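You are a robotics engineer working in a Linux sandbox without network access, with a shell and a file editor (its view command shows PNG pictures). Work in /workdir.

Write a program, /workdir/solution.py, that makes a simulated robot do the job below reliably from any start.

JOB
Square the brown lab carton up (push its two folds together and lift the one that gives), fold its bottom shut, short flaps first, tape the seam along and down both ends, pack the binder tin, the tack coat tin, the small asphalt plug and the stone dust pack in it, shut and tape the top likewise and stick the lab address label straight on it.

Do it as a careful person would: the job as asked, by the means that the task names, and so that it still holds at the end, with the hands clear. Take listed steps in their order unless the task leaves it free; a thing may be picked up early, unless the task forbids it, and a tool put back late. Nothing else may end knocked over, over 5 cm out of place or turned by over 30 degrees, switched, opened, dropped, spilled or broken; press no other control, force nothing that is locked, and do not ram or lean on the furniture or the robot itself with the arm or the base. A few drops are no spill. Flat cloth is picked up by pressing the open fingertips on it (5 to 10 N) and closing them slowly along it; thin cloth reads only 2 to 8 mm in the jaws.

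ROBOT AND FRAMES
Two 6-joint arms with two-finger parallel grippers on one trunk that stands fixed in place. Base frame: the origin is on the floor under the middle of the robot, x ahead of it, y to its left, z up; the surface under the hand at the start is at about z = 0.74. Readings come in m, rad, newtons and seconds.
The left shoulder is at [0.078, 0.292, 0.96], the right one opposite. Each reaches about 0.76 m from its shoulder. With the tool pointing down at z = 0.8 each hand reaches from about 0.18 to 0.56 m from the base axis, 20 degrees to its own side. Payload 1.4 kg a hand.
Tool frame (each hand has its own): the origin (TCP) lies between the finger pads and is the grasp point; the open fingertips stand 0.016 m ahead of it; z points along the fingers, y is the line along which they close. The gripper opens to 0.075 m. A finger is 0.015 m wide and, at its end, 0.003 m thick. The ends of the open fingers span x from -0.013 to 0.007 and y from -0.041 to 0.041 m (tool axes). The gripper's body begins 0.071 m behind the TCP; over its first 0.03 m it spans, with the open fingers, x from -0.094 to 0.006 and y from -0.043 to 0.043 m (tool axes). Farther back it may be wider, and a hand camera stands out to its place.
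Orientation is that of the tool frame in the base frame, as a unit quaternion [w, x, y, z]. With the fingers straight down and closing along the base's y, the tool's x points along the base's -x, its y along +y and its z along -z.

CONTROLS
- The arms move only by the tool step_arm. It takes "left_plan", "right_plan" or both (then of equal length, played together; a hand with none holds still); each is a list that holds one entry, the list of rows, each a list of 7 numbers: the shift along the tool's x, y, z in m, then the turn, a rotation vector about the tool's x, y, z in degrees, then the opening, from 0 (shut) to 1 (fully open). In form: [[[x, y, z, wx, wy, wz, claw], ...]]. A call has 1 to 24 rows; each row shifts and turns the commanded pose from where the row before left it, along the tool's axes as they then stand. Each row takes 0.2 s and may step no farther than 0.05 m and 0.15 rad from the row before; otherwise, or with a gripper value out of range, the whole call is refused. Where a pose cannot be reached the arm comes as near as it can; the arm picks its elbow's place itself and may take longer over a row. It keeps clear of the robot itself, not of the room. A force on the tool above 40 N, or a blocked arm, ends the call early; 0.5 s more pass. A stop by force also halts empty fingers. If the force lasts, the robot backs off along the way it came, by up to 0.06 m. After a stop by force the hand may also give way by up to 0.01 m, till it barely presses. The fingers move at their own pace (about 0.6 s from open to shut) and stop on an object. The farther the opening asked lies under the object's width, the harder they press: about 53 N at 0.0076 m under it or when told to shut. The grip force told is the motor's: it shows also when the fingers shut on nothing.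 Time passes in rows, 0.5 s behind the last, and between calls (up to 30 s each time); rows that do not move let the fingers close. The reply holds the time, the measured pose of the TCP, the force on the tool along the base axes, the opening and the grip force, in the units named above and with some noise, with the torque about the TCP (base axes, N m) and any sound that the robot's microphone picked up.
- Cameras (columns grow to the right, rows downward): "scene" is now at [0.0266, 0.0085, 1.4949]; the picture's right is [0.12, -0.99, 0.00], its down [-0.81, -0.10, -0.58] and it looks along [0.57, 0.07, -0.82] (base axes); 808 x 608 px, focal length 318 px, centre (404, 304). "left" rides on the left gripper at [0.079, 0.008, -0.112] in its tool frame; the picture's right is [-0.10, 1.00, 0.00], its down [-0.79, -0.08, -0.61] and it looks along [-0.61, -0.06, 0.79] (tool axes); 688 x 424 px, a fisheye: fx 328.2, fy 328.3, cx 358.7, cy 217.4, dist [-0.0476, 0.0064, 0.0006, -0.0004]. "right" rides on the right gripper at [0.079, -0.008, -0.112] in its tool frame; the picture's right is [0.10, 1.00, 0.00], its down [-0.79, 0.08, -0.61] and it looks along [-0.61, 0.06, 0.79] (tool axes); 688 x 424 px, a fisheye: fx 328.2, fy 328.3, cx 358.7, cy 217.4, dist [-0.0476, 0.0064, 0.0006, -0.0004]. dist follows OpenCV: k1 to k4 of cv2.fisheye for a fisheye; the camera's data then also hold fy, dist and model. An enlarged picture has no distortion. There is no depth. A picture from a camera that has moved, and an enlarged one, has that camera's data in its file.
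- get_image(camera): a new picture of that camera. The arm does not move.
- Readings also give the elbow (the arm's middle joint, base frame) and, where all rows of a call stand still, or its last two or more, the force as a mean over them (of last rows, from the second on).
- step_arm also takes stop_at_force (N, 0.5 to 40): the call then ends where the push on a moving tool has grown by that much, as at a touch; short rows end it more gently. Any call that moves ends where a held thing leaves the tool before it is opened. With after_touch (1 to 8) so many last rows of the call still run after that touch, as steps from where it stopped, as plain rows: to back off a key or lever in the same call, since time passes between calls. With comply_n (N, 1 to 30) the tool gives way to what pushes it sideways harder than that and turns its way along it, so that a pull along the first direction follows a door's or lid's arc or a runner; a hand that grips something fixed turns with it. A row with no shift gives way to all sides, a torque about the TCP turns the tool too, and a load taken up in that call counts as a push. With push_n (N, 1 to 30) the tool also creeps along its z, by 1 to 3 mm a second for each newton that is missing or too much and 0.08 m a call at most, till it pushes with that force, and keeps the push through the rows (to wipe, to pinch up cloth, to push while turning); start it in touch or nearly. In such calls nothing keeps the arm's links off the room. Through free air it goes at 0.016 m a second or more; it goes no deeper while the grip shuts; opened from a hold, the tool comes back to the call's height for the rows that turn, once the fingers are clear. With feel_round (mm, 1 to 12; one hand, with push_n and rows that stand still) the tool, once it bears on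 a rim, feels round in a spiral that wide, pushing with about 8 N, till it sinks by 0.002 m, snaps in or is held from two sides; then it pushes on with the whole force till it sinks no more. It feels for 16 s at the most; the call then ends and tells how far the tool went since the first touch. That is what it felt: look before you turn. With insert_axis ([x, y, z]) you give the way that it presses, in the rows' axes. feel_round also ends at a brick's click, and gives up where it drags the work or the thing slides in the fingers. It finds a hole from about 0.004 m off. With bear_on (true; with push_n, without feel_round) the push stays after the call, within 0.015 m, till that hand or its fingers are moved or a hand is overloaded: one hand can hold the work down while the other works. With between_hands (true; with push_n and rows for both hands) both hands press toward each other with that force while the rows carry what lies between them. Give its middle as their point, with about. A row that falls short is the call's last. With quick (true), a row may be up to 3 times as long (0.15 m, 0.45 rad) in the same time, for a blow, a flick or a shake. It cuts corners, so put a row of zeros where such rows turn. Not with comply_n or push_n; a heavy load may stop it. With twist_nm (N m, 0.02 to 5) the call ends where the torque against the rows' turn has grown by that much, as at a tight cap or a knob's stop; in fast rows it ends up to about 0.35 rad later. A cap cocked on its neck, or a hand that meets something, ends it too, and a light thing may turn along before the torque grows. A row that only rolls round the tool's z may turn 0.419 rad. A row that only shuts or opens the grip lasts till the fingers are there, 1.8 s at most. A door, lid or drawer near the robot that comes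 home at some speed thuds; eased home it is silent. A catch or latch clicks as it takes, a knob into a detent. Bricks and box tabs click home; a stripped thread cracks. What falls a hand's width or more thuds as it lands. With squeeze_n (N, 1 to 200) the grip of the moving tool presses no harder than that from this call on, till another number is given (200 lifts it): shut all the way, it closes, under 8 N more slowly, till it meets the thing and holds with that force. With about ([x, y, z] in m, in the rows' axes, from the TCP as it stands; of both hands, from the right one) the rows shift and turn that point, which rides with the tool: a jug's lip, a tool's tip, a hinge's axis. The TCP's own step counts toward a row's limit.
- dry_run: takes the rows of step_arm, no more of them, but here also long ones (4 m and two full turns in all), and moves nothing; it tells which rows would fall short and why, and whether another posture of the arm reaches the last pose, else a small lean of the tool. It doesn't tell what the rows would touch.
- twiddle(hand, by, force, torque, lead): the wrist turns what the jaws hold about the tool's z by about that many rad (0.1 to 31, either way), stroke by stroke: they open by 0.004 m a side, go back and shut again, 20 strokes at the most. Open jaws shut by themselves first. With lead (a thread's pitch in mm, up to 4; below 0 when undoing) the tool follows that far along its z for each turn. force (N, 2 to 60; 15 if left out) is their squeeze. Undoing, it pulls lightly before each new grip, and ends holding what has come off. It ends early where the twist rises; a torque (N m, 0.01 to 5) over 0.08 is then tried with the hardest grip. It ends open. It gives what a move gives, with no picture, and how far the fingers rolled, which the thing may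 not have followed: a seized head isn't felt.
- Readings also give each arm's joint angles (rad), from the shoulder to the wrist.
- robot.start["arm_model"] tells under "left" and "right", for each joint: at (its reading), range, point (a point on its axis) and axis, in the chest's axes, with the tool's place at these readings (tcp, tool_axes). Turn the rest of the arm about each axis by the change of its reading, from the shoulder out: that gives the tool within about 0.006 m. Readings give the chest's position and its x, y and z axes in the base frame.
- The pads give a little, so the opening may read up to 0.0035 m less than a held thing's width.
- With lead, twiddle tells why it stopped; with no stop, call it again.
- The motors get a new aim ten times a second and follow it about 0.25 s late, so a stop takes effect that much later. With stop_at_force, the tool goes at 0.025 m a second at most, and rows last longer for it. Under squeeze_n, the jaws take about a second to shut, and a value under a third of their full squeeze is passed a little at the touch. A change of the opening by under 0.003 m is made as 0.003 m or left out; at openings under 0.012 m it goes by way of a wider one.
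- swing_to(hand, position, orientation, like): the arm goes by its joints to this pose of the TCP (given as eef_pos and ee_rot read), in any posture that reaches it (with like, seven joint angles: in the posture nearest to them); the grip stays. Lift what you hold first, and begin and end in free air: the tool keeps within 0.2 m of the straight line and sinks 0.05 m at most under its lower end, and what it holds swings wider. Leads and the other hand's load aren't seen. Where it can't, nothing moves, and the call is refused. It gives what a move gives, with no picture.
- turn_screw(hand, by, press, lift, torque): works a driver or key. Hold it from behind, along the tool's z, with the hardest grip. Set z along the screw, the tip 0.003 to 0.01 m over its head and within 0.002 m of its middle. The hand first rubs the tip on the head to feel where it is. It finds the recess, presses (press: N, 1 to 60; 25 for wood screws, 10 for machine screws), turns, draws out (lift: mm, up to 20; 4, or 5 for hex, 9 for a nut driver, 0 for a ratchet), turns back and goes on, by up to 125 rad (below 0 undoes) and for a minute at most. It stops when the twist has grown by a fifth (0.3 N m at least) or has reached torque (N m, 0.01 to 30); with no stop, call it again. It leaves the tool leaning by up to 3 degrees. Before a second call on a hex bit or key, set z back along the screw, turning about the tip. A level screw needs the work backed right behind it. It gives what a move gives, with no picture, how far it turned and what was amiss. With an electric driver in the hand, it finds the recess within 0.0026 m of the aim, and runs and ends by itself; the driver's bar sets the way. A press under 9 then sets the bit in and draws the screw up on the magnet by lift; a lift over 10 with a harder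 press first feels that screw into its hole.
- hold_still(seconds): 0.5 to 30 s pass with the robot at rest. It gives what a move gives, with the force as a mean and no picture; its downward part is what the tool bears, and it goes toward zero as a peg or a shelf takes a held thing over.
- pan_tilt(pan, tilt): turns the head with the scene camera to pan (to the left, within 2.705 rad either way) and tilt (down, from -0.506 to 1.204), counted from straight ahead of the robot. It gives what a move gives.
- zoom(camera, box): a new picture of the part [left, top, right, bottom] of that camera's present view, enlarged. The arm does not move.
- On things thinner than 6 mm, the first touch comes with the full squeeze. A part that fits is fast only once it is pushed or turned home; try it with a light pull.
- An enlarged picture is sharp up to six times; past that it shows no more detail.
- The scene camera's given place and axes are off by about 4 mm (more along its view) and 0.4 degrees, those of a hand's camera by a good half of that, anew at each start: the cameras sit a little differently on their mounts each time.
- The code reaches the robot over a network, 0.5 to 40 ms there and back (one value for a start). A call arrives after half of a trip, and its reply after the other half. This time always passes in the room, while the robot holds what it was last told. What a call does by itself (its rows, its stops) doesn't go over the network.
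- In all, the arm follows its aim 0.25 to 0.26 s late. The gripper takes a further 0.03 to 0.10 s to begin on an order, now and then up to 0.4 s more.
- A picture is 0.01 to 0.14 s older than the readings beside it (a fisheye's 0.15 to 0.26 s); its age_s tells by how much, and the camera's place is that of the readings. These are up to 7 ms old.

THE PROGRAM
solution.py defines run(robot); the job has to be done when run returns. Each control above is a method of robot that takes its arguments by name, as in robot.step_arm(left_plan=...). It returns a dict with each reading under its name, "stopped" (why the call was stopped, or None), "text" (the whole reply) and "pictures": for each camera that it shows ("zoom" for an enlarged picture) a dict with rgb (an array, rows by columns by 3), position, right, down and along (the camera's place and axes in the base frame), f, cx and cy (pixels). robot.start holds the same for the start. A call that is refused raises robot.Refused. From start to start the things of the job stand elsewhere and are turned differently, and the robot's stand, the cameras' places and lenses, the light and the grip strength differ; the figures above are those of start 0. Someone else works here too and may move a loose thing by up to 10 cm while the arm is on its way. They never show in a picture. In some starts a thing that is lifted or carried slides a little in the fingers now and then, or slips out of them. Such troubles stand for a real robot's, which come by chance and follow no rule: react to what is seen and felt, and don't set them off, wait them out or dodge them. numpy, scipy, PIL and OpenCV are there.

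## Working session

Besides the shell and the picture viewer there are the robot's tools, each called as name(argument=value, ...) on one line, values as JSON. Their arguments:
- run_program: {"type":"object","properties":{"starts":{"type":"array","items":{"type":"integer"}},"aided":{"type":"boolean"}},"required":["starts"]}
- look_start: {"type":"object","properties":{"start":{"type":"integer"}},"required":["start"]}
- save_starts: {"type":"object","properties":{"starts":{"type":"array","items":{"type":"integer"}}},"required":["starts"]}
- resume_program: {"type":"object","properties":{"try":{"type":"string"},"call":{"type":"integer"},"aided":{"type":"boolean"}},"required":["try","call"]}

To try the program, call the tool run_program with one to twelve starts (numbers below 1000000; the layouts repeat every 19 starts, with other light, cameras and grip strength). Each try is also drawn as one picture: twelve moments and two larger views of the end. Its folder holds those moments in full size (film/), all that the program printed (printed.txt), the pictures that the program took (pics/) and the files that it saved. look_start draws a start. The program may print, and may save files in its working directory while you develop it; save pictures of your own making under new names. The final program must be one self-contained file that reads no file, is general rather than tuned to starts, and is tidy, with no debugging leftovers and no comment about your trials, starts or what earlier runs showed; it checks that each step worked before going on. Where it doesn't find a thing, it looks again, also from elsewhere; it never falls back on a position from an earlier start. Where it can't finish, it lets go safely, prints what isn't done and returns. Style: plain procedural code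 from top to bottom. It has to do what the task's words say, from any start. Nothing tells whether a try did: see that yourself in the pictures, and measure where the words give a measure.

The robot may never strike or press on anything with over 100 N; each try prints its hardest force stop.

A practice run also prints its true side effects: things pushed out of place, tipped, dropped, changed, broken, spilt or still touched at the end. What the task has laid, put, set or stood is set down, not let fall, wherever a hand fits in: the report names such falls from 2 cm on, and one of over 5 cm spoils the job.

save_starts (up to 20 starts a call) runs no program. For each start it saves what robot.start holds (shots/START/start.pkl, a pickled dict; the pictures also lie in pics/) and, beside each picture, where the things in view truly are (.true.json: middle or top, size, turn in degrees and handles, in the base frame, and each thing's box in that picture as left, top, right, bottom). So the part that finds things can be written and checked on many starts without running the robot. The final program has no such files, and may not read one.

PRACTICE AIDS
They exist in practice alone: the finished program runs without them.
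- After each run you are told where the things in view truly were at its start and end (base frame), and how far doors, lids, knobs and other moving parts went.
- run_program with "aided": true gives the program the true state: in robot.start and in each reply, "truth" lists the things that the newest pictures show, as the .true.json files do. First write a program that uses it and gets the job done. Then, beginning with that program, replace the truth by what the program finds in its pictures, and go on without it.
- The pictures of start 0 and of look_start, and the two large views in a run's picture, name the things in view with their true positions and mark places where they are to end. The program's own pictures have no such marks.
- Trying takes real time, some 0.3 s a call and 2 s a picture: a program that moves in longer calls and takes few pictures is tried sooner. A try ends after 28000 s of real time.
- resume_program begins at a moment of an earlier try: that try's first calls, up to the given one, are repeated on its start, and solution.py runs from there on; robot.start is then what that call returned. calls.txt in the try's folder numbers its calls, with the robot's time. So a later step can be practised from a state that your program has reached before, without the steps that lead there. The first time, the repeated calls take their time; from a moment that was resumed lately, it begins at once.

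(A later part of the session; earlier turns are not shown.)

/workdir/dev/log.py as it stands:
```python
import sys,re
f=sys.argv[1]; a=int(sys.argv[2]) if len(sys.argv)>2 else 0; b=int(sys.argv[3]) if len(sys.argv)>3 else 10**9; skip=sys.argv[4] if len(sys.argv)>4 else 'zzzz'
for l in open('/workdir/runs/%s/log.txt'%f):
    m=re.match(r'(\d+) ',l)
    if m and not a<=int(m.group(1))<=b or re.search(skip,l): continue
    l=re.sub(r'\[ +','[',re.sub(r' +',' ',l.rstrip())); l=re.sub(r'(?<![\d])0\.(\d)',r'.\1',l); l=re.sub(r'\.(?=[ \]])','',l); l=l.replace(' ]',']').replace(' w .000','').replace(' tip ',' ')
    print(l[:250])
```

```bash
cd /workdir; cat src/40_finding.py; cat dev/harness.py
```

```text
# ---------------------------------------------------------------- finding the things

def patch(centre, half, round_=False):
    return part(centre, np.eye(3), half, round_)


def look(colour, z, radius, parts, paints=(1,)):
    """A thing's colour, the height and radius to look at, and its parts that have the colour (1) or hide it (0)."""
    return SimpleNamespace(colour=colour, z=z, radius=radius, parts=parts, paints=paints)


TIN = [patch(-0.005 * Z, (0.0268, 0.0268, 0.013), True), patch(0.013 * Z, (0.0275, 0.0275, 0.005), True),
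       patch(0.018 * Z, (0.0245, 0.0245, 0), True)]
LOOKS = {"gun": look("red", GUN_Z, 0.2, [patch((-0.089, -0.018, 0), (0.062, 0.0098, 0.0148)),
                                         patch(GUN_HUB + 0.0265 * Z, (0.036, 0.036, 0), True)], (1, 1)),
         "label": look("white", LABEL_Z, 0.11, [patch(0 * Z, (*LABEL / 2, 0))]),
         "binder tin": look("red", 0.758, 0.08, TIN, (1, 0, 1)),
         "tack coat tin": look("blue", 0.758, 0.08, TIN, (1, 0, 1)),
         "small asphalt plug": look("dark", 0.759, 0.08, [patch(0 * Z, ITEMS["small asphalt plug"][1], True)]),
         PACK: look("green", 0.757, 0.09, [patch(0 * Z, ITEMS[PACK][1]), patch(0.017 * Z, (0.028, 0.0185, 0))], (1, 0))}
MAP_STEP = 0.003


def table_map(picture, colour, z, ignore=()):
    """A colour's likeness seen from straight above, and the place of each cell."""
    grid = np.stack(np.meshgrid(np.arange(0.08, 1.1, MAP_STEP), np.arange(-0.9, 0.9, MAP_STEP), [z]), -1)[:, :, 0]
    image = likeness(picture.rgb, table_colour(picture), colour) * (1 - hidden(picture, ignore))
    return sample(picture, image, grid), grid


def blob(picture, colour, z, radius, ignore=()):
    """The place on the table where a colour best fills a disc and not the ring round it."""
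    values, grid = table_map(picture, colour, z, ignore)
    front, back, right, left = S.table
    on_table = (grid[..., 0] > front) & (grid[..., 0] < back - 0.03) & (grid[..., 1] > right + 0.03) & (grid[..., 1] < left - 0.03)
    reach = int(1.6 * radius / MAP_STEP)
    distance = np.hypot(*(np.indices((2 * reach + 1,) * 2) - reach)) * MAP_STEP
    disc, ring = distance < radius, (distance > 1.25 * radius) & (distance < 1.6 * radius)
    response = cv2.filter2D(values, -1, np.float32(disc / disc.sum() - ring / ring.sum())) * on_table
    return grid[np.unravel_index(response.argmax(), response.shape)]


def find_table(picture):
    """Front, back, right and left edge. The robot's plate may hide the front one."""
    values, grid = table_map(picture, "table", TABLE)
    xs, ys = grid[0, :, 0], grid[:, 0, 1]
    depth, span = int(0.7 / MAP_STEP), int(1.4 / MAP_STEP)
    across = np.convolve(values[:, (xs > 0.35) & (xs < 0.75)].mean(1) - 0.3, np.ones(span), "valid")
    right = ys[across.argmax()]
    profile = values[(ys > right + 0.03) & (ys < right + 1.37)].mean(0)
    drop = np.convolve(profile, np.r_[-np.ones(6), np.ones(6)], "same")
    back = xs[depth:][drop[depth:-6].argmax()]
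    return np.array([back - 0.7, back, right, right + 1.4])


def find_poster(picture):
    """The instruction sheet that leans at the back of the table."""
    view = aimed(picture, np.array([S.table[0] + 0.53, S.table[2:].mean(), TABLE + 0.12]), 0.42, 600)
    white = likeness(view.rgb, view.grey, "white") * (1 - hidden(view))
    shapes = cv2.findContours(np.uint8(white > 0.5), cv2.RETR_EXTERNAL, cv2.CHAIN_APPROX_SIMPLE)[0]
    inner = [cv2.convexHull(a) for a in shapes if a.min() > 0]
    if not inner:
        raise Trouble("the instruction sheet is not in view")
    view.rgb[:] = view.grey
    cv2.fillConvexPoly(view.rgb, max(inner, key=cv2.contourArea), (1.4 * view.grey).clip(0, 255).tolist())

    def sheet(n):
        return SimpleNamespace(at=n[:2], yaw=n[2], lean=POSTER_LEAN)

    fit = match(view, "white", lambda n: shape("poster", sheet(n)), [S.table[0] + 0.46, S.table[2:].mean(), 0], [0.03, 0.03, 3])
    if fit.share < 0.85:
        raise Trouble("the instruction sheet is not in view")
    return sheet(fit.numbers)


def refine(name, picture, guess):
    """A small thing's place from one picture, near a guess; None if it isn't seen there."""
    looks = LOOKS[name]
    view = aimed(picture, level(guess.at, looks.z), looks.radius, 300)
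    others = [other for other in S.things if other != name and other != "poster" and (name, other) != ("label", "feeder")]
    away = 0.018 * toward(heading(view.R[:, 2]))[:2]
    starts = {"gun": [(0, 0)], "label": [(0, 0), (0, -30), (0, 30)], PACK: [(0, a) for a in range(0, 180, 30)]}.get(name)

    def parts_for(n):
        return placed(looks.parts, level(n, looks.z), rot(Z, n[2]))

    fit = max((match(view, looks.colour, parts_for, [*(guess.at[:2] + step * away), guess.yaw + turn],
                     [0.012, 0.012, 8 * bool(starts)], others, looks.paints)
               for step, turn in starts or [(0, 0), (-1, 0), (1, 0)]), key=lambda fit: fit.score)
    if fit.share > 0.65 and fit.visible > (0.2 if name == "gun" else 0.45):
        return SimpleNamespace(at=fit.numbers[:2], yaw=fit.numbers[2])
    return None


def search(name, picture):
    """A first guess of a small thing's place from a picture of the whole table."""
    colour, z = LOOKS[name].colour, LOOKS[name].z
    others = [other for other in S.things if other != name and (name, other) != ("label", "feeder")]
    if name == "label":
        return SimpleNamespace(at=blob(picture, colour, z, 0.048, others), yaw=0.0)
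    if name != "gun":
        return SimpleNamespace(at=blob(picture, colour, z, 0.035 if name == PACK else 0.028, others), yaw=0.0)
    hub = blob(picture, "gun", GUN_Z, 0.054, others)
    red = likeness(picture.rgb, table_colour(picture), "red")
    yaws = np.arange(-180, 180, 2.0)
    handle = np.linspace([-0.15, -0.018, 0], [-0.04, -0.018, 0], 12) - GUN_HUB
    yaw = yaws[sample(picture, red, np.array([hub + handle @ rot(Z, a).T for a in yaws])).mean(1).argmax()]
    return SimpleNamespace(at=hub - rot(Z, yaw) @ GUN_HUB, yaw=yaw)


def note(name, thing):
    if name == "label":
        thing.yaw = (thing.yaw + 90) % 180 - 90
        S.things["feeder"] = changed(thing, at=thing.at + 0.026 * toward(thing.yaw)[:2])
    S.things[name] = thing
    return thing


def seen_from_head(name, guess):
    for _ in range(3):
        thing = refine(name, close_up(level(guess.at, LOOKS[name].z), LOOKS[name].radius), guess)
        if not thing or apart(thing.at, guess.at) < 0.02:
            return thing
        guess = thing
    return None


def seen_from_hands(name):
    """Search the table with the hands' cameras."""
    for (hand, side), (x, y) in product(SIDE.items(), ((0.55, 0.42), (0.55, 0.15), (0.35, 0.52))):
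        stop = next(viewpoints(hand, np.array([x, side * y, TABLE]), unit([-0.3, 0.2 * side, 1]), 0.28, 0.38), None)
        if stop:
            park(OTHER[hand])
            travel({hand: stop})
            wait(0.5)
            picture = photo(hand)
            thing = refine(name, picture, search(name, picture))
            if thing and apart(thing.at, (x, side * y)) < 0.25:
                return thing
    return None


def locate(name):
    """Find a small thing anew: where it was, elsewhere on the table, or hidden from the head."""
    survey()
    thing = name in S.things and seen_from_head(name, S.things[name])
    thing = thing or seen_from_head(name, search(name, S.overview)) or seen_from_hands(name)
    if not thing:
        raise Trouble(f"the {name} was not found")
    return note(name, thing)


def survey():
    """With the arms out of the way, note the small things that have been moved."""
    park()
    S.overview = photo("scene")
    for name in [name for name in LOOKS if name in S.things]:
        known = S.things[name]
        thing = refine(name, S.overview, known)
        if not thing or apart(thing.at, known.at) > 0.012:
            guess = search(name, S.overview)
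            if apart(guess.at, known.at) < 0.13 and (thing := seen_from_head(name, guess)):
                note(name, thing)


def see_carton(*guesses):
    """Fit the carton's place, and its fold angle while no flaps hold it square; keep the guess that fits best.
    With one end shut its outline is the same any way up, so the first guess and an unchanged place count more."""
    guesses = guesses or [S.things["carton"]]
    centre = carton_centre(guesses[0])
    view = aimed(close_up(centre, 0.3), centre, 0.34)

    def fitted(guess):
        loose = guess.fold > FLAT and not any(guess.upper + guess.lower)
        fit = match(view, "card", lambda n: shape("carton", changed(guess, at=n[:2], yaw=n[2], fold=n[3])),
                    [*guess.at[:2], guess.yaw, guess.fold], [0.016, 0.016, 5, 6 * loose], ["gun"])
        fit.score *= (1.04 if guess is guesses[0] else 1) * (0.9 if apart(fit.numbers, guess.at) > 0.025 else 1)
        return fit, changed(guess, at=fit.numbers[:2], yaw=fit.numbers[2], fold=fit.numbers[3])

    left, right, near, far = guesses[0].upper
    half_done = [changed(guesses[0], upper=upper) for upper in ((60, 60, near, far), (left, right, near, 25), (left, right, near, 45))]
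    for options in (guesses, half_done):
        fit, carton = max(map(fitted, options), key=lambda pair: pair[0].score)
        if fit.share > 0.85 and fit.visible > 0.35:
            return note("carton", carton)
    raise Trouble("the carton is not seen as it should be")


def find_flat_carton():
    values, grid = table_map(S.overview, "bare card", TABLE + 0.012, ["poster", "gun"])
    solid = cv2.morphologyEx(np.uint8(values > 0.5), cv2.MORPH_OPEN, np.ones((7, 7), np.uint8))
    count, labels, stats, _ = cv2.connectedComponentsWithStats(cv2.dilate(solid, np.ones((5, 5), np.uint8)))
    if count < 2:
        raise Trouble("the flat carton is not in view")
    points = grid[labels == 1 + stats[1:, cv2.CC_STAT_AREA].argmax()]
    way = np.linalg.eigh(np.cov(points[:, :2].T))[1][:, 1]
    see_carton(SimpleNamespace(at=points.mean(0)[:2], yaw=heading(way) % 180 - 180, stance="lying", fold=FLAT,
                               upper=(0, 0, 0, 0), lower=(0, 0, 0, 0)))


def look_round():
    """Find the table and what the head sees on it."""
    park()
    S.overview, S.things = photo("scene"), {name: S.things[name] for name in S.things if name == "poster"}
    S.table = find_table(S.overview)
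    if "poster" not in S.things:
        note("poster", find_poster(S.overview))
    for name in ("gun", "carton", "label", *ITEMS):
        if name == "carton":
            find_flat_carton()
        elif thing := seen_from_head(name, search(name, S.overview)):
            note(name, thing)


def find_things():
    look_round()
    for name in LOOKS:
        if name not in S.things:
            locate(name)


import pickle as _pickle, time as _time, os as _os, sys as _sys, builtins as _b, traceback as _tb
np.set_printoptions(precision=3,suppress=True,linewidth=220)
_G=globals(); TRACE=_G.get('TRACE',()); RESUME=_G.get('RESUME'); LAST=_G.get('LAST',99); ONLY=_G.get('ONLY')
_N=[0]; _TRUTH={}
def print(*a,**k):
    with open('log.txt','a') as f: _b.print('%d %.0f'%(_N[0],S.reply['time']),*a,**k,file=f)
_solve=solve_errors
def solve_errors(reference,pictures):
    _pickle.dump((reference,pictures,S.things,S.overview,S.table,_TRUTH),open('calib.pkl','wb'))
    r=_solve(reference,pictures); print('solved',len(r[2]),(r[0]['scene']*1000).round(1),*[(np.degrees(r[0][h][:6]).round(1),(r[0][h][6:]*1000).round(0)) for h in SIDE])
    return r
_ask=ask
def ask(control,**kw):
    r=_ask(control,**kw); _N[0]+=1
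    for t in r.get('truth') or []: _TRUTH[t['name']]=dict(t,n=_N[0])
    h=[l for l in r['text'].split('\n') if l.startswith('heard')]
    if any('thud' in l for l in h): print('  !!',*h)
    if r.get('stopped') and 'stop_at_force' not in kw: print('  !! stopped',r['stopped'])
    return r
def _t(n,age=3):
    t=_TRUTH.get(n); return t if t and t['n']>=_N[0]-age else None
def _g(p):
    """truth -> the program's frame"""
    p=np.array(p,float); a,d=getattr(S,'gauge',(0,np.zeros(2))); return rot(Z,a)@p+[*d,0]
_find=find_things
def find_things():
    _find(); P=[(th.at,_TRUTH[_NAME.get(n,n)]['centre'][:2]) for n,th in S.things.items() if n in LOOKS and _NAME.get(n,n) in _TRUTH]
    if len(P)>2:
        A,B=np.array(P).transpose(1,0,2); a,b=A-A.mean(0),B-B.mean(0); ang=np.degrees(np.arctan2((b[:,0]*a[:,1]-b[:,1]*a[:,0]).sum(),(a*b).sum()))
        S.gauge=(ang,A.mean(0)-rot(Z,ang)[:2,:2]@B.mean(0)); print('  gauge %.2f'%ang,((A.mean(0)-B.mean(0))*1000).round(1),[((x-_g([*y,0])[:2])*1000).round().tolist() for x,y in P])
def _carton():
    g=lambda n:_t(('brown lab carton '+n).strip()); l,r,f,b=g('left wall'),g('right wall'),g(''),g('back wall'); s=''; c=yaw=None
    if l and r:
        l,r=np.array(l['centre']),np.array(r['centre']); c=(l+r)/2; yaw=heading(r-l)
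    elif f and b: c=(np.array(f['centre'])+b['centre'])/2; yaw=f['yaw']
    elif f and (l or r):
        w=l or r; yaw=f['yaw']; c=np.array(w['centre'])+(1 if l else -1)*0.127*toward(yaw)
    a=lambda n:'%.0f'%g(n)['now'] if g(n) else '-'
    s='wall %s bot %s top %s'%(a('left wall') if g('left wall') else a('right wall'),*[','.join(a(f'{n} {e} flap') for n in('left','right','back','front')) for e in('bottom','top')])
    if l is not None and r is not None: s='L%s R%s '%(_g(l),_g(r))*('carry_carton' in FINE)+s
    return (None,None,s) if c is None else (_g(c),yaw+getattr(S,'gauge',[0])[0],s)
_NAME={'gun':'red tape gun','label':'lab address label','feeder':'label feeder'}
def _err(name,th):
    t=_t(_NAME.get(name,name))
    if not t or not th: return '%s %s'%(name,None if not th else th.at.round(3))
    return '%s err %s %s'%(name,((th.at-_g(t['centre'])[:2])*1000).round(1),'%.1f'%((th.yaw-t['yaw']-90*(name=='label')+90)%180-90) if name in('gun','label',PACK) else '')
_match=match; _M=[None]; _MS=[]
def match(*a,**k):
    _M[0]=_match(*a,**k); _MS.append(_M[0]); return _M[0]
_see=see_carton
def see_carton(*a,**k):
    try: th=_see(*a,**k)
    except Trouble: print('  see_carton failed',max(_MS[-max(1,len(a)):],key=lambda m:m.score),_carton()); raise
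    c,yaw,s=_carton()
    print('  carton',th.stance,th.at.round(3),'%.1f fold %.1f'%(th.yaw,th.fold),'share %.2f'%max(_MS[-max(1,len(a)):],key=lambda m:m.score).share,*(('err',((th.at-c[:2])*1000).round(1),'%.1f'%((th.yaw-yaw+90)%180-90)) if c is not None else ()),s); return th
_refine=refine
def refine(name,picture,guess):
    th=_refine(name,picture,guess)
    if picture is not S.overview: print('  seen',picture.camera,_err(name,th),'share %.2f vis %.2f'%(_M[0].share,_M[0].visible))
    return th
_regauge=regauge_gun
def regauge_gun():
    try: _regauge()
    finally: print('  regauge',_M[0].numbers,'%.2f'%_M[0].share)
_choose=choose
def brief(o):
    if isinstance(o,SimpleNamespace): return '(%.2f %.2f %.0f)'%(*o.at[:2],o.yaw)
    if isinstance(o,np.ndarray): return str(o.round(3)) if o.ndim==1 else 'z'+str(o[:,2].round(2))
    if isinstance(o,(tuple,list)): return '['+' '.join(map(brief,o))+']'
    return str(o)
def choose(options,measure,what,*a):
    o=_choose(options,measure,what,*a); print('  choose',what,brief(o),'%.0f'%(1000*min(measure(o)))); return o
_play=play
FINE=_G.get('FINE',{})
def play(paths,**k):
    fine=[FINE[f.name] for f in _tb.extract_stack() if f.name in FINE]; n=max(map(len,paths.values()))
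    if fine and n>fine[0] and not any(f.name in('travel','park') for f in _tb.extract_stack()):
        for i in range(0,n,fine[0]): play({h:p[i:i+fine[0]] or p[-1:] for h,p in paths.items()},**k)
        return
    try: r=_play(paths,**k)
    except Trouble:
        print('  !! at',[(f.name,f.lineno) for f in _tb.extract_stack()][-4:-1],*[(h,tip(h),S.reply[h+'_force']) for h in SIDE]); ask('get_image',camera='scene'); raise
    st=[f for f in _tb.extract_stack() if f.name in TRACE]
    if st and not any(f.name in('travel','park') for f in _tb.extract_stack()):
        ask('get_image',camera='scene'); c,yaw,s=_carton(); o=''
        for h in paths:
            p,R=pose(h); o+=' %s tip %s off %s F %s w %.3f'%(h[0],tip(h),((p-S.aim[h][0])*1000).round(0),np.round(S.reply[h+'_force']),width(h))
            if st[-1].name=='carry_carton': o=o[:o.rindex(' off')]+' y%.0f F%.0f'%(R[1,1]*100,S.reply[h+'_force'][1])
            if S.held[h] and (t:=_t(_NAME.get(S.held[h].name,S.held[h].name))): o+=' %s %s y%s t%s'%(S.held[h].name[:3],_g(t['centre']),t['yaw'],t['tilt'])
        if 'label' in st[-1].name and (t:=_t('lab address label',1)): s='lab %s y%.1f t%s %s'%(_g(t['centre']),t['yaw']+S.gauge[0],t['tilt'],t['foot_top_z'])
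        print('   ',st[-1].name[:6],st[-1].lineno,o,'|',None if c is None else c.round(3),None if yaw is None else round(yaw,1),s,S.heard[-30:].replace('heard: ',''))
    return r
def _tails(tag):
    park(); see_carton(); centre,u,v=frame(); pics={}
    for hand,side in SIDE.items():
        target=centre-side*LONG/2*u+0.02*Z
        stop=next(viewpoints(hand,target,unit(-side*u+0.8*Z-0.3*v),0.2,0.3),None)
        if stop: travel({hand:stop}); wait(0.5); pics[hand]=aimed(photo(hand),target,0.12,300); cv2.imwrite('tail_%s_%s.png'%(tag,hand),pics[hand].rgb[...,::-1].astype(np.uint8))
    _pickle.dump((pics,S.things['carton']),open('tail_%s.pkl'%tag,'wb')); park()
def _state(): return {k:v for k,v in vars(S).items() if k not in('robot','reply')}
def run(robot):
    first=0
    global RESUME
    if isinstance(RESUME,list):
        def _when(r):
            n=_pickle.load(open('/workdir/runs/%s/ckpt%d.pkl'%r,'rb'))['calls']
            return next(float(l.split()[1]) for l in open('/workdir/runs/%s/calls.txt'%r[0]) if l.split()[0]==str(n))
        RESUME=min(RESUME,key=lambda r:abs(_when(r)-robot.start['time']))
    if RESUME:
        vars(S).update(_pickle.load(open('/workdir/runs/%s/ckpt%d.pkl'%RESUME,'rb'))); S.robot,S.reply=robot,robot.start; first=RESUME[1]; _N[0]=S.calls
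    else: begin(robot)
    steps=list(enumerate(STEPS))[first:LAST+1] if not ONLY else [(n,STEPS[n] if isinstance(n,int) else n) for n in ONLY if not isinstance(n,int) or n>=first]
    for k,(number,(what,step,*arguments)) in enumerate(steps):
        number=number if isinstance(number,int) else 50+k
        S.calls=_N[0]; _pickle.dump(_state(),open('ckpt%d.pkl'%number,'wb')); print('== step',number,what,'cpu %.0f'%_time.process_time())
        try: ok=attempt(_G[step.__name__] if not isinstance(step,str) else _G[step],*arguments)
        except Exception: print(_tb.format_exc()); _b.print('CRASH in',what); return
        if ok and what.startswith('tape') and _G.get('TAILS'):
            try: _tails(what.split()[-1])
            except Exception: print(_tb.format_exc())
        if not ok: print('FAILED',what); _b.print('FAILED',what); return
    S.calls=_N[0]; _pickle.dump(_state(),open('ckpt%d.pkl'%(number+1),'wb')); print('== end')
    park(); ask('get_image',camera='scene'); print(_carton())
```

```bash
cd /workdir; python3 dev/log.py 084_start125 560 760 | cut -c1-220 | head -70; echo; python3 dev/log.py 084_start104 340 510 | cut -c1-220 | head -60
```

```text
560 1012 seen right binder tin err [-1 4] share .92 vis 1.00
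562 1014 pack 1921 r [.315 .159 .766] off [-2 -6 -6] F [2 4 -2] w .075 | [.388 -.121 .792] -92.0 wall 88 bot 90,90,90,90 top 1,-,0,1 snap, ripripsnap
564 1016 pack 1921 r [.314 .161 .748] off [-3 -3 -4] F [-1 -2 1] w .075 | [.388 -.121 .792] -92.0 wall 88 bot 90,90,-,90 top 1,-,0,1 snap, ripripsnap
566 1016 pack 1921 r [.316 .165 .749] off [-4 -3 -8] F [-0 1 -0] w .075 | [.388 -.121 .792] -92.0 wall 88 bot 90,90,-,90 top 1,-,0,1 snap, ripripsnap
568 1017 pack 1921 r [.317 .163 .748] off [-5 -5 -11] F [4 6 -3] w .075 | [.388 -.121 .792] -92.0 wall 88 bot 90,90,-,90 top 1,-,0,1 snap, ripripsnap
570 1018 pack 1921 r [.318 .167 .757] off [-4 -3 -6] F [0 1 0] w .075 | [.388 -.121 .792] -92.0 wall 88 bot 90,90,-,90 top 1,-,0,1 snap, ripripsnap
572 1019 pack 1921 r [.318 .165 .754] off [-4 -3 -4] F [1 2 -1] w .075 | [.388 -.121 .792] -92.0 wall 88 bot 90,90,-,90 top 1,-,0,1 snap, ripripsnap
574 1022 pack 1921 r [.317 .164 .753] off [-4 -4 -6] F [0 0 0] w .054 | [.388 -.121 .792] -92.0 wall 88 bot 90,90,-,90 top 1,-,0,1 snap, ripripsnap
577 1025 pack 1921 r [.313 .157 .781] off [-4 -8 -11] F [3 6 -2] w .054 bin [.314 .153 .787] y38.0 t1 | [.388 -.121 .792] -92.0 wall 88 bot 90,90,-,90 top 1,-,0,1 snap, ripripsnap
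578 1025 carton upright [.386 -.118] -91.9 fold 90.0 share .96 err [-1.9 2.6] .1 wall 88 bot 90,90,-,90 top 1,-,0,1
581 1032 pack 1927 r [.414 -.12 .903] off [1 -1 -1] F [1 1 -0] w .054 bin [.408 -.121 .91] y-25.0 t15 | [.388 -.121 .792] -92.2 wall 88 bot 90,90,-,90 top 1,0,0,1 snap, ripripsnap
583 1033 pack 1927 r [.422 -.122 .849] off [-0 -2 -1] F [2 1 1] w .054 bin [.416 -.123 .856] y-25.0 t15 | [.388 -.121 .792] -92.2 wall 88 bot 90,90,-,90 top 1,0,0,1 snap, ripripsnap
585 1034 pack 1928 r [.421 -.12 .848] off [-1 -3 -2] F [-1 -1 -0] w .054 bin [.416 -.122 .855] y-25.0 t15 | [.388 -.121 .792] -92.2 wall 88 bot 90,90,-,90 top 1,0,0,1 snap, ripripsnap
587 1036 pack 1927 r [.425 -.121 .8] off [-1 -1 -1] F [-2 0 1] w .054 bin [.419 -.122 .807] y-25.0 t15 | [.388 -.121 .792] -92.2 wall 88 bot 90,90,-,90 top 1,0,0,1 snap, ripripsnap
589 1037 pack 1929 r [.425 -.12 .776] off [-1 -1 -2] F [-1 0 0] w .054 bin [.419 -.122 .783] y-25.0 t15 | [.388 -.121 .792] -92.2 wall 88 bot 90,90,-,90 top 1,0,0,1 snap, ripripsnap
591 1038 pack 1929 r [.426 -.12 .761] off [0 -1 -1] F [6 6 -2] w .054 bin [.42 -.122 .768] y-25.0 t15 | [.388 -.121 .792] -92.2 wall 88 bot 90,90,-,90 top 1,0,0,1 snap, ripripsnap
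593 1039 pack 1929 r [.426 -.12 .761] off [-0 -0 -1] F [-1 -1 1] w .054 | [.388 -.121 .792] -92.2 wall 88 bot 90,90,-,90 top 1,0,0,1 snap, ripripsnap
595 1041 pack 1929 r [.426 -.12 .761] off [-0 -0 -2] F [-0 -1 1] w .063 | [.388 -.121 .792] -92.2 wall 88 bot 90,90,-,90 top 1,0,0,1 snap, ripripsnap
597 1043 pack 1930 r [.422 -.124 .791] off [-4 -4 -9] F [0 0 -2] w .063 | [.388 -.121 .792] -92.2 wall 88 bot 90,90,-,90 top 1,0,0,1 snap, ripripsnap
599 1046 pack 1931 r [.407 -.12 .971] off [-1 -1 -8] F [-6 -4 -3] w .063 | [.388 -.121 .792] -92.2 wall 88 bot 90,90,-,90 top 1,0,0,1 snap, ripripsnap
599 1046 == step 15 pack the stone dust pack cpu 44
602 1051 carton upright [.39 -.122] -90.5 fold 90.0 share .93 err [2.1 -1.9] 1.7 wall 88 bot 90,90,-,90 top 1,0,0,1
602 1051 choose put the carton (.39 -.12 -90) 137
604 1051 seen scene stone dust pack err [-1.7 -3] 1.9 share .89 vis 1.00
604 1051 choose put the stone dust pack down (.36 .13 -44) 8
607 1057 seen left stone dust pack err [-2.4 .3] -2.1 share .86 vis 1.00
609 1058 pack 1917 l [.624 .57 .77] off [0 1 -0] F [4 3 -1] w .075 | [.388 -.12 .792] -92.0 wall 88 bot -,-,-,- top -,0,0,- snap, ripripsnap
611 1060 pack 1917 l [.628 .571 .755] off [-1 3 3] F [-4 -2 3] w .075 | [.388 -.12 .792] -92.0 wall 88 bot -,-,-,- top -,0,0,- snap, ripripsnap
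614 1062 !! at [('take', 1211), ('settle', 585), ('move', 558)] ('left', array([.627, .571, .753]), [1.1, .7, -1.2]) ('right', array([.204, -.523, 1.038]), [.2, .1, .0])
615 1062 pack: the move was stopped: left hand out of reach, approached as far as the arm can: row 1 (row 1: the arm is stretched; short by .005 m and .017 rad)
619 1068 carton upright [.39 -.122] -90.5 fold 90.0 share .93 err [2.7 -2.3] 1.5 wall 88 bot -,-,-,- top -,0,0,-
619 1068 choose put the carton (.39 -.12 -90) 137
621 1068 seen scene stone dust pack err [-1.7 -3] 2.3 share .89 vis 1.00
621 1068 choose put the stone dust pack down (.36 .13 -44) 8
624 1073 seen left stone dust pack err [-2.4 1.4] -.6 share .86 vis 1.00
626 1075 pack 1917 l [.625 .569 .772] off [1 -1 2] F [-6 -4 1] w .075 | [.388 -.12 .792] -92.0 wall 88 bot -,-,-,- top -,0,0,- snap, ripripsnap
628 1076 pack 1917 l [.629 .569 .755] off [-0 0 3] F [4 2 -2] w .075 | [.388 -.12 .792] -92.0 wall 88 bot -,-,-,- top -,0,0,- snap, ripripsnap
630 1077 pack 1917 l [.626 .568 .749] off [-3 -1 -1] F [-4 -3 1] w .075 | [.388 -.12 .792] -92.0 wall 88 bot -,-,-,- top -,0,0,- snap, ripripsnap
632 1078 pack 1917 l [.628 .568 .75] off [-5 -3 -3] F [3 2 -2] w .075 | [.388 -.12 .792] -92.0 wall 88 bot -,-,-,- top -,0,0,- snap, ripripsnap
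634 1079 pack 1917 l [.628 .569 .752] off [-6 -3 -3] F [8 4 -3] w .075 | [.388 -.12 .792] -92.0 wall 88 bot -,-,-,- top -,0,0,- snap, ripripsnap
636 1082 pack 1917 l [.63 .57 .757] off [-4 -2 2] F [-1 -1 1] w .053 | [.388 -.12 .792] -92.0 wall 88 bot -,-,-,- top -,0,0,- snap, ripripsnap
639 1086 pack 1917 l [.613 .567 .778] off [-4 -3 -10] F [13 8 -4] w .053 sto [.612 .566 .778] y4.0 t2 | [.388 -.12 .792] -92.0 wall 88 bot -,-,-,- top -,0,0,- snap, ripripsnap
642 1092 pack 1917 l [.359 .133 .761] off [-3 0 -3] F [-2 -0 2] w .053 sto [.355 .135 .759] y-47.0 t2 | [.388 -.121 .792] -92.2 wall 88 bot 90,-,-,90 top 1,0,0,1 snap, ripripsnap
644 1092 pack 1917 l [.361 .132 .763] off [-4 -0 -4] F [0 0 -2] w .053 sto [.357 .133 .76] y-47.0 t1 | [.388 -.121 .792] -92.0 wall 88 bot 90,-,-,90 top 1,-,0,1 snap, ripripsnap
646 1094 pack 1917 l [.37 .128 .759] off [4 -3 7] F [-2 1 4] w .051 sto [.365 .13 .757] y-51.0 t0 | [.388 -.121 .792] -92.0 wall 88 bot 90,90,-,90 top 1,-,0,1 snap, ripripsnap
648 1095 pack 1917 l [.37 .128 .759] off [5 -3 7] F [-2 1 8] w .051 | [.388 -.121 .792] -92.0 wall 88 bot 90,90,-,90 top 1,-,0,1 snap, ripripsnap
650 1097 pack 1917 l [.37 .128 .76] off [5 -4 8] F [1 -0 1] w .075 | [.388 -.121 .792] -92.0 wall 88 bot 90,90,-,90 top 1,-,0,1 snap, ripripsnap
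652 1099 pack 1917 l [.352 .149 .812] off [-2 0 -3] F [1 -1 -3] w .075 | [.388 -.121 .792] -92.0 wall 88 bot 90,90,-,90 top 1,-,0,1 snap, ripripsnap
655 1103 seen scene stone dust pack err [1.5 -1] .4 share .86 vis 1.00
660 1121 seen right stone dust pack err [2.2 1.7] .6 share .85 vis 1.00
662 1123 pack 1921 r [.367 .132 .772] off [-0 0 1] F [-2 1 1] w .075 | [.388 -.121 .792] -92.2 wall 88 bot 90,90,-,90 top 1,-,0,1 snap, ripripsnap
664 1124 pack 1921 r [.367 .133 .754] off [0 2 3] F [-3 -4 0] w .075 | [.388 -.121 .792] -92.2 wall 88 bot 90,90,-,90 top 1,-,0,1 snap, ripripsnap
666 1125 pack 1921 r [.367 .132 .748] off [-1 2 0] F [-4 -5 0] w .075 | [.388 -.121 .792] -92.2 wall 88 bot 90,90,-,- top 1,-,0,1 snap, ripripsnap
668 1126 pack 1921 r [.366 .13 .747] off [-2 0 -4] F [4 4 -2] w .075 | [.388 -.121 .792] -92.2 wall 88 bot 90,90,-,- top 1,-,0,1 snap, ripripsnap
670 1127 pack 1921 r [.368 .131 .752] off [-1 0 -3] F [9 12 -2] w .075 | [.388 -.121 .792] -92.2 wall 88 bot 90,90,-,- top 1,-,0,1 snap, ripripsnap
672 1130 pack 1921 r [.368 .131 .753] off [-2 -0 -1] F [-3 -4 -0] w .050 | [.388 -.121 .792] -92.2 wall 88 bot 90,90,-,- top 1,-,0,1 snap, ripripsnap
675 1134 pack 1921 r [.367 .131 .786] off [-0 -1 -5] F [2 1 -2] w .050 sto [.366 .13 .789] y-51.0 t0 | [.388 -.121 .792] -92.2 wall 88 bot 90,90,-,- top 1,-,0,1 snap, ripripsnap
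676 1134 see_carton failed namespace(numbers=array([.411, -.114, -82.7 , 90]), score=3067.1365466713905, share=.8346940797328013, visible=.19472185627470145) (array([.388, -.121, .792]), np.float64(-92.23322051121923), '
676 1134 pack: the carton is not seen as it should be
687 1154 carton upright [.39 -.122] -90.5 fold 90.0 share .93 err [2.7 -2.3] 1.5 wall 88 bot -,-,-,- top -,0,0,-
687 1154 choose put the carton (.39 -.12 -90) 79
689 1154 seen scene stone dust pack err [.9 -.8] -.3 share .86 vis 1.00
694 1173 seen right stone dust pack err [1.3 2.6] .6 share .84 vis 1.00
696 1174 pack 1921 r [.368 .134 .776] off [-0 1 5] F [4 5 0] w .075 | [.388 -.121 .792] -92.0 wall 88 bot 90,90,-,90 top 1,-,0,1 snap, ripripsnap
698 1176 pack 1921 r [.369 .134 .756] off [0 0 5] F [-7 -9 2] w .075 | [.388 -.121 .792] -92.0 wall 88 bot 90,90,-,90 top 1,-,0,1 snap, ripripsnap
700 1177 pack 1921 r [.369 .134 .751] off [1 1 5] F [-3 -2 1] w .075 | [.388 -.121 .792] -92.0 wall 88 bot 90,90,-,90 top 1,-,0,1 snap, ripripsnap
702 1180 pack 1921 r [.369 .133 .749] off [1 -0 3] F [-3 -3 0] w .050 | [.388 -.121 .792] -92.0 wall 88 bot 90,90,-,90 top 1,-,0,1 snap, ripripsnap
705 1184 pack 1921 r [.369 .132 .786] off [0 -1 -5] F [7 9 -3] w .050 sto [.367 .131 .793] y-51.0 t0 | [.388 -.121 .792] -92.0 wall 88 bot 90,90,-,90 top 1,-,0,1 snap, ripripsnap
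706 1184 see_carton failed namespace(numbers=array([.422, -.109, -76.25 , 90]), score=3397.267331188917, share=.8322835809065843, visible=.2406269858080915) (array([.388, -.121, .792]), np.float64(-92.23322051121923), 'w
706 1184 pack: the carton is not seen as it should be

341 604 seen scene binder tin err [1.6 -1.7] share .90 vis 1.00
345 615 seen right binder tin err [4.5 3.4] share .92 vis 1.00
347 616 pack 1921 r [.37 .083 .774] off [3 -4 2] F [5 6 -1] w .075 | [.393 -.121 .792] -90.4 wall 88 bot 91,90,90,90 top 1,-,0,0 eard: ripripsnap
349 618 pack 1921 r [.37 .083 .752] off [3 -4 0] F [0 2 0] w .075 | [.393 -.121 .792] -89.9 wall 88 bot 91,90,90,90 top 1,-,0,0 eard: ripripsnap
351 618 pack 1921 r [.369 .087 .751] off [5 -5 -0] F [-11 -13 2] w .075 | [.393 -.121 .792] -89.9 wall 88 bot 91,90,90,90 top 1,-,0,0 eard: ripripsnap
353 619 pack 1921 r [.367 .087 .749] off [5 -6 -4] F [4 4 0] w .075 | [.393 -.121 .792] -89.9 wall 88 bot 91,90,90,90 top 1,-,0,0 eard: ripripsnap
355 620 pack 1921 r [.366 .086 .749] off [4 -7 -7] F [8 8 -1] w .075 | [.393 -.121 .792] -89.9 wall 88 bot 91,90,90,90 top 1,-,0,0 eard: ripripsnap
357 621 pack 1921 r [.369 .091 .758] off [6 -4 -0] F [-4 -5 1] w .075 | [.393 -.121 .792] -89.9 wall 88 bot 91,90,90,90 top 1,-,0,0 eard: ripripsnap
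359 623 pack 1921 r [.368 .09 .756] off [4 -4 -2] F [4 4 1] w .054 | [.393 -.121 .792] -89.9 wall 88 bot 91,90,90,90 top 1,-,0,0 eard: ripripsnap
362 627 pack 1921 r [.371 .085 .791] off [4 -3 -1] F [5 7 -1] w .054 bin [.362 .081 .793] y167.0 t0 | [.393 -.121 .792] -89.9 wall 88 bot 91,90,90,90 top 1,-,0,0 eard: ripripsnap
363 627 see_carton failed namespace(numbers=array([.46, -.12, -90.8 , 90]), score=5280.948329401016, share=.8735022511776658, visible=.35609048460945647) (array([.393, -.121, .792]), np.float64(-89.9301410808021), 'wall 
363 627 pack: the carton is not seen as it should be
377 644 carton upright [.411 -.195] -94.9 fold 90.0 share .95 err [3.5 .2] .0 wall 88 bot -,90,-,- top -,0,0,0
377 644 choose put the carton (.40 -.12 -90) 51
377 644 choose carry the carton [(.40 -.12 -90) [0 .025]] 12
380 652 pack 1911 l [.423 -.069 .823] off [12 38 -24] F [-2 10 -1] w .074 r [.397 -.328 .811] off [3 -28 -13] F [2 -12 -3] w .075 | [.408 -.195 .794] -96.3 wall 88 bot 90,90,90,90 top 2,0,0,0 eard: ripripsnap
382 655 pack 1911 l [.399 .005 .829] off [5 32 -28] F [3 8 -2] w .074 r [.394 -.255 .821] off [6 -25 -15] F [3 -13 -3] w .075 | [.393 -.122 .803] -91.5 wall 88 bot 90,90,90,90 top 2,0,-,0 eard: ripripsnap
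384 656 pack 1911 l [.399 .005 .824] off [6 32 -21] F [1 8 2] w .074 r [.394 -.256 .811] off [7 -26 -13] F [-2 -9 0] w .075 | [.394 -.122 .796] -91.5 wall 88 bot 90,90,90,90 top 2,0,-,0 eard: ripripsnap
386 658 pack 1911 l [.395 .042 .811] off [-1 -1 -1] F [3 -2 -1] w .074 r [.399 -.287 .813] off [3 -3 1] F [-1 3 0] w .075 | [.393 -.122 .792] -91.3 wall 88 bot 90,90,90,90 top 1,0,-,0 eard: ripripsnap
389 663 carton upright [.395 -.124] -89.7 fold 90.0 share .96 err [2.1 -2.7] 1.6 wall 88 bot 90,90,90,90 top 1,0,0,0
389 663 choose put the carton (.40 -.12 -90) 51
391 663 seen scene binder tin err [1.5 -1.5] share .90 vis 1.00
395 675 seen right binder tin err [3.8 2.9] share .92 vis 1.00
397 676 pack 1921 r [.37 .083 .775] off [4 -4 3] F [-3 -2 1] w .075 | [.393 -.122 .792] -91.3 wall 88 bot 90,90,90,90 top 1,-,0,0 eard: ripripsnap
399 678 pack 1921 r [.37 .083 .753] off [4 -4 1] F [2 1 -0] w .075 | [.393 -.122 .792] -90.9 wall 88 bot 90,90,90,90 top 1,-,0,0 eard: ripripsnap
401 679 pack 1921 r [.368 .086 .751] off [6 -6 0] F [-5 -5 -0] w .075 | [.393 -.122 .792] -90.9 wall 88 bot 90,90,90,90 top 1,-,0,0 eard: ripripsnap
403 679 pack 1921 r [.367 .088 .752] off [6 -5 1] F [-2 -3 -0] w .075 | [.393 -.122 .792] -90.9 wall 88 bot 90,90,90,90 top 1,-,0,0 eard: ripripsnap
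405 682 pack 1921 r [.365 .087 .747] off [4 -5 -4] F [-3 -3 0] w .054 | [.393 -.122 .792] -90.9 wall 88 bot 90,90,90,90 top 1,-,0,0 eard: ripripsnap
408 686 pack 1921 r [.37 .085 .793] off [3 -2 1] F [-6 -6 -1] w .054 bin [.366 .084 .805] y167.0 t1 | [.393 -.122 .792] -90.9 wall 88 bot 90,90,90,90 top 1,-,0,0 eard: ripripsnap
409 686 see_carton failed namespace(numbers=array([.459, -.123, -91.6 , 90]), score=4939.631488895417, share=.8456221304852656, visible=.3605976656523911) (array([.393, -.122, .792]), np.float64(-90.9301410808021), 'wall
409 686 pack: the carton is not seen as it should be
420 703 carton upright [.396 -.124] -90.0 fold 90.0 share .95 err [3.5 -2.2] .9 wall 88 bot -,90,90,90 top -,0,0,0
420 703 choose put the carton (.40 -.12 -90) 51
422 703 seen scene binder tin err [1.8 -1.6] share .91 vis 1.00
426 714 seen right binder tin err [4.8 2.7] share .92 vis .76
426 714 pack: the binder tin is no longer where it was
427 716 withdraw: no free way was found for the arm
432 728 seen scene binder tin err [1.8 -1.1] share .91 vis 1.00
433 728 carton upright [.402 -.18] -92.8 fold 90.0 share .96 err [3.9 -1.2] .1 wall 88 bot -,90,-,- top -,0,0,-
433 728 choose put the carton (.40 -.14 -90) 37
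433 728 choose carry the carton [(.40 -.12 -90) [0 .025]] 12
436 736 pack 1911 l [.409 -.053 .821] off [8 38 -26] F [-2 10 -0] w .074 r [.394 -.313 .811] off [6 -26 -13] F [0 -11 -3] w .075 | [.399 -.179 .794] -94.2 wall 88 bot 90,90,90,90 top 1,0,0,0 eard: ripripsnap
438 739 pack 1911 l [.398 .005 .83] off [4 32 -27] F [3 7 -2] w .074 r [.394 -.255 .822] off [7 -25 -14] F [2 -13 -3] w .075 | [.392 -.123 .804] -91.7 wall 88 bot 90,90,90,90 top 1,0,-,0 eard: ripripsnap
440 740 pack 1911 l [.399 .004 .824] off [5 31 -20] F [3 8 3] w .074 r [.395 -.256 .813] off [8 -26 -11] F [0 -9 -1] w .075 | [.394 -.123 .797] -91.7 wall 88 bot 90,90,90,90 top 1,0,-,0 eard: ripripsnap
442 743 pack 1911 l [.395 .043 .812] off [-1 -0 -0] F [3 -1 -1] w .074 r [.399 -.288 .814] off [3 -4 2] F [1 0 -1] w .075 | [.391 -.122 .792] -91.5 wall 88 bot 90,90,90,90 top 1,0,-,0 eard: ripripsnap
445 748 carton upright [.393 -.124] -90.0 fold 90.0 share .95 err [2 -2.2] 1.5 wall 88 bot 90,90,90,90 top 1,0,0,0
445 748 choose put the carton (.40 -.14 -90) 37
447 748 seen scene binder tin err [1.6 -1.2] share .91 vis 1.00
447 748 choose put the binder tin down (.36 .08 -2) 12
450 754 seen left binder tin err [4.6 -7.2] share .91 vis .66
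452 756 pack 1917 l [.423 .052 .782] off [-4 2 2] F [-2 1 3] w .074 | [.391 -.122 .792] -91.5 wall 88 bot 90,90,90,90 top 1,-,0,0 eard: ripripsnap
454 757 pack 1917 l [.428 .044 .767] off [-3 2 2] F [-3 2 3] w .074 | [.391 -.122 .792] -91.5 wall 88 bot 90,90,90,90 top 1,-,0,0 eard: ripripsnap
456 758 pack 1917 l [.431 .043 .765] off [-3 2 2] F [-1 1 2] w .074 | [.391 -.122 .792] -91.5 wall 88 bot 90,90,90,90 top 1,-,0,0 eard: ripripsnap
458 760 pack 1917 l [.432 .042 .766] off [-1 1 3] F [-1 0 0] w .054 | [.391 -.122 .792] -91.5 wall 88 bot 90,90,90,90 top 1,-,0,0 eard: ripripsnap
461 764 pack 1917 l [.423 .057 .798] off [0 -0 2] F [1 -2 -3] w .054 bin [.416 .068 .791] y168.0 t0 | [.391 -.122 .792] -91.5 wall 88 bot 90,90,90,90 top 1,-,0,0 eard: ripripsnap
464 766 pack 1917 l [.36 .081 .779] off [-2 1 3] F [-0 2 3] w .054 bin [.354 .095 .772] y167.0 t0 | [.391 -.122 .792] -91.5 wall 88 bot 90,90,90,90 top 1,-,0,0 eard: ripripsnap
466 767 pack 1917 l [.363 .081 .776] off [-1 1 2] F [-4 1 3] w .054 bin [.356 .093 .769] y166.0 t0 | [.391 -.122 .792] -91.9 wall 88 bot 90,90,90,90 top 1,-,0,0 eard: ripripsnap
468 768 pack 1917 l [.365 .078 .765] off [1 -1 6] F [-2 0 4] w .054 bin [.359 .092 .758] y166.0 t0 | [.391 -.122 .792] -91.9 wall 88 bot 90,90,90,90 top 1,-,0,0 eard: ripripsnap
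470 769 pack 1917 l [.366 .078 .766] off [1 -1 7] F [-0 -0 3] w .054 | [.391 -.122 .792] -91.9 wall 88 bot 90,90,90,90 top 1,-,0,0 eard: ripripsnap
472 771 pack 1917 l [.364 .079 .764] off [-0 -1 5] F [-0 0 2] w .075 | [.391 -.122 .792] -91.9 wall 88 bot 90,90,90,90 top 1,-,0,0 eard: ripripsnap
```

```bash
cd /workdir; sed -n '362,378p;424,434p' runs/084_start104/calls.txt | cut -c1-260; ls runs/084_start104/pics | awk -F_ '$1>=360 && $1<=378 || $1>=424 && $1<=434' | grep png; cat dev/mock2.py
```

```text
362 626.7 s get_image
363 626.7 s zoom
364 627.7 s step_arm
365 628.9 s step_arm
366 629.6 s step_arm
367 630.5 s step_arm
368 631.4 s step_arm
369 632.1 s step_arm
370 633.4 s step_arm
371 634.4 s step_arm
372 635.9 s step_arm
373 637.4 s step_arm
374 642.9 s step_arm
375 643.6 s step_arm
376 643.6 s get_image
377 644.0 s zoom
378 649.0 s step_arm
424 713.3 s step_arm
425 714.4 s hold_still
426 714.4 s get_image
427 716.4 s step_arm
428 720.2 s step_arm
429 725.7 s step_arm
430 727.5 s step_arm
431 727.5 s get_image
432 727.7 s zoom
433 728.1 s zoom
434 733.2 s step_arm
360_scene.png
363_scene.png
365_scene.png
367_scene.png
369_scene.png
371_scene.png
373_scene.png
375_scene.png
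376_zoom.png
424_zoom.png
425_scene.png
426_zoom.png
430_right.png
432_scene.png
434_scene.png
"""kinematic mock of the real program: python3 dev/mock2.py 0 1 2 ... ; perception is replaced by the truth"""
import sys,glob,pickle,time,traceback,collections,numpy as np
sys.path.insert(0,'/workdir/dev')
from layouts import truth
np.set_printoptions(precision=3,suppress=True,linewidth=200)
for f in sorted(glob.glob('/workdir/src/[0-9]*.py')): exec(compile(open(f).read(),f,'exec'))
NAMES={'gun':'red tape gun','label':'lab address label'}
class Mock:
    class Refused(Exception): pass
    def __init__(s,n):
        s.start=pickle.load(open(f'/workdir/shots/{n}/start.pkl','rb')); s.T=truth(n)
        f=f'/workdir/runs/070_start{n}/b.pkl'
        if n in(4,8,13,17): s.T.update({t['name']:t for t in pickle.load(open(f,'rb'))['truth']})
        if n==15: s.T['red tape gun']=dict(centre=[0.37,-0.275,0.769],yaw=10)
        s.r={k:v for k,v in s.start.items() if k not in('pictures','truth')}; s.P={h:read_pose(s.r,h) for h in SIDE}; s.low={}; s.calls=0; s.pics=0
    def reply(s,dt=0.0,**k):
        s.r['time']+=dt; s.calls+=1
        for h in SIDE: s.r[h+'_eef_pos']=list(s.P[h][0]); s.r[h+'_ee_rot']=list(np.roll(Rotation.from_matrix(s.P[h][1]).as_quat(),1))
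        return {**s.r,'text':'','stopped':None,**k}
    def mark(s,what,value):
        names=[f.name for f in traceback.extract_stack() if '/src/' in f.filename and f.name not in('run','attempt','play','ask','move','shift','travel','<listcomp>','park','settle','grip')]
        key=('/'.join(names[-2:]),what)
        s.low[key]=min(s.low.get(key,1),value)
    def step_arm(s,**kw):
        pl={h:kw[h+'_plan'][0] for h in SIDE if h+'_plan' in kw}; n=len(next(iter(pl.values())))
        assert all(len(r)==n for r in pl.values()) and 1<=n<=24
        for i in range(n):
            for h,rows in pl.items():
                r=np.array(rows[i]); assert np.linalg.norm(r[:3])<=0.05 and np.linalg.norm(np.radians(r[3:6]))<=0.15 and 0<=r[6]<=1
                p,R=s.P[h]; s.P[h]=(p+R@r[:3],R@turned(np.radians(r[3:6]))); s.r[h+'_grip_width']=max(0.075*r[6],s.between(h))
                if CHECK and (i%2 or i==n-1):
                    pts,rad,_=arm_cloud(h,s.P[h] if not NOISE else true_pose(h,inverse(h,s.P[h]),S.error[h]),s.r[h+'_grip_width']+0.008*(s.between(h)>0))
                    s.mark(h+' body',(gaps(stacked(BODY),pts)-rad).min())
                    for name,th in S.things.items():
                        if name!='carton' and not(NOISE and any(f.name in('take','take_label','drag_item') for f in traceback.extract_stack()) and name!='feeder') and name not in [l.name for l in S.held.values() if l]: s.mark(h+' '+name,(gaps(stacked(shape(name,th)),pts)-rad).min())
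            if CHECK and (i%2 or i==n-1):
                d=raw_arms(s.P,False); fr=[x for x in traceback.extract_stack() if '/src/' in x.filename]
                s.mark('arms'+(' L%d %s'%([x for x in fr if x.name in('tape_seam','lay_label','fold_short_flaps','fold_long_flap','carry_carton') or x is fr[1]][-1].lineno,nearest(s.P)) if d<0.003 else ''),d)
        return s.reply(0.2*n+0.5,stopped='touch' if 'stop_at_force' in kw else None)
    def between(s,h): return 0.0
    def hold_still(s,seconds): return s.reply(seconds)
    def pan_tilt(s,pan,tilt): return s.reply(1)
    def swing_to(s,hand,position,orientation,like):
        s.P[hand]=(np.array(position),Rotation.from_quat(np.roll(orientation,-1)).as_matrix()); return s.reply(1)
def photo(camera): S.robot.pics+=1
def close_up(*a): S.robot.pics+=1
def corrected(p,e): return p
def noisy():
    if not NOISE: return S.error
    g=S.robot.rng; e=dict(S.error)
    for h in SIDE: e[h]=np.r_[np.radians(g.uniform(-1,1,6)*[0.7,1.2,0.7,6,4,4.5]),g.uniform(-1,1,3)*[0.016,0.005,0.006],np.zeros(6)]
    return e
NOISE=next((int(a[2:]) for a in sys.argv if a.startswith('-n')),0)
def solve_errors(ref,pics): return noisy(),S.things['poster'],['left','right']*10
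def look_round():
    park(); T=S.robot.T; t=T['brown lab carton inside']; a=t['yaw']; at=(np.array(t['top'])+0.0445*toward(a+90)+0.085*toward(a))[:2]
    front,mid=TABLES[S.robot.n]; S.table=np.array([front,front+0.7,mid-0.7,mid+0.7]); S.overview=None
    S.things={'poster':SimpleNamespace(at=np.array([front+0.46,mid]),yaw=0.0,lean=30.0),'carton':SimpleNamespace(at=at,yaw=a,stance='lying',fold=2.0,upper=(0,0,0,0),lower=(0,0,0,0))}
    for n in('gun','label',*ITEMS):
        t=T[NAMES.get(n,n)]; note(n,SimpleNamespace(at=np.array(t['centre'][:2]),yaw=t['yaw']+90*(n=='label')))
TABLES=pickle.load(open('/workdir/dev/tables.pkl','rb'))
exec(open('/workdir/dev/mock_stubs.py').read())
import inspect
def nearest(P):
    cl=[]
    for hand in SIDE:
        points,radii,joints=arm_cloud(hand,P[hand],None,False)
        names=sum([[nm]*len(b) for nm,b in zip(('f','f','plate','b1','b2','cam','stalk'),hand_blocks(0.0))],[])+['fore']*8+['wr']*2+['up']*14
        cl.append((np.vstack([points,np.linspace(joints[1],joints[2],14)]),np.r_[radii,np.full(14,0.027)],names))
    (a,ra,na),(b,rb,nb)=cl; D=cdist(a,b)-ra[:,None]-rb; i,j=np.unravel_index(D.argmin(),D.shape); return na[i]+'-'+nb[j]
exec(inspect.getsource(between_arms).replace('between_arms','raw_arms').replace('command(hand, aims[hand])','aims[hand]'))
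_play=play
def play(paths,**k):
    if '-a' in sys.argv and len(paths)==2 and any(x.name=='fold_short_flaps' for x in traceback.extract_stack()): print([round(1000*between_arms({h:p[min(k,len(p)-1)] for h,p in paths.items()})) for k in range(len(paths['left']))][-12:])
    for h,p in paths.items():
        for a in p[::2]+p[-1:]: S.robot.mark(h+' limit',0.1*freedom(h,eased(h,a))+0.004)
        if '-l' in sys.argv:
            f=[freedom(h,eased(h,a)) for a in p]; i=int(np.argmin(f))
            if f[i]<-0.02: print('  limit',h,'%.2f'%f[i],i,len(p),p[i][0],inverse(h,p[i]),[(x.name,x.lineno) for x in traceback.extract_stack() if '/src/' in x.filename][2:5])
    return _play(paths,**k)
CHECK='-q' not in sys.argv
if __name__=='__main__':
  for n in [int(a) for a in sys.argv[1:] if a.isdigit()] or range(19):
    M=Mock(n); M.n=n; M.rng=np.random.default_rng(n+100*NOISE); t0=time.process_time()
    try: run(M)
    except Exception: print(''.join(traceback.format_exc().splitlines(True)[-7:]))
    print(f"== {n}: t={M.r['time']:.0f} calls={M.calls} pics={M.pics} cpu={time.process_time()-t0:.1f}",'; '.join(f'{a} {b} {v*1000:.0f}' for (a,b),v in M.low.items() if v<0.003))
```

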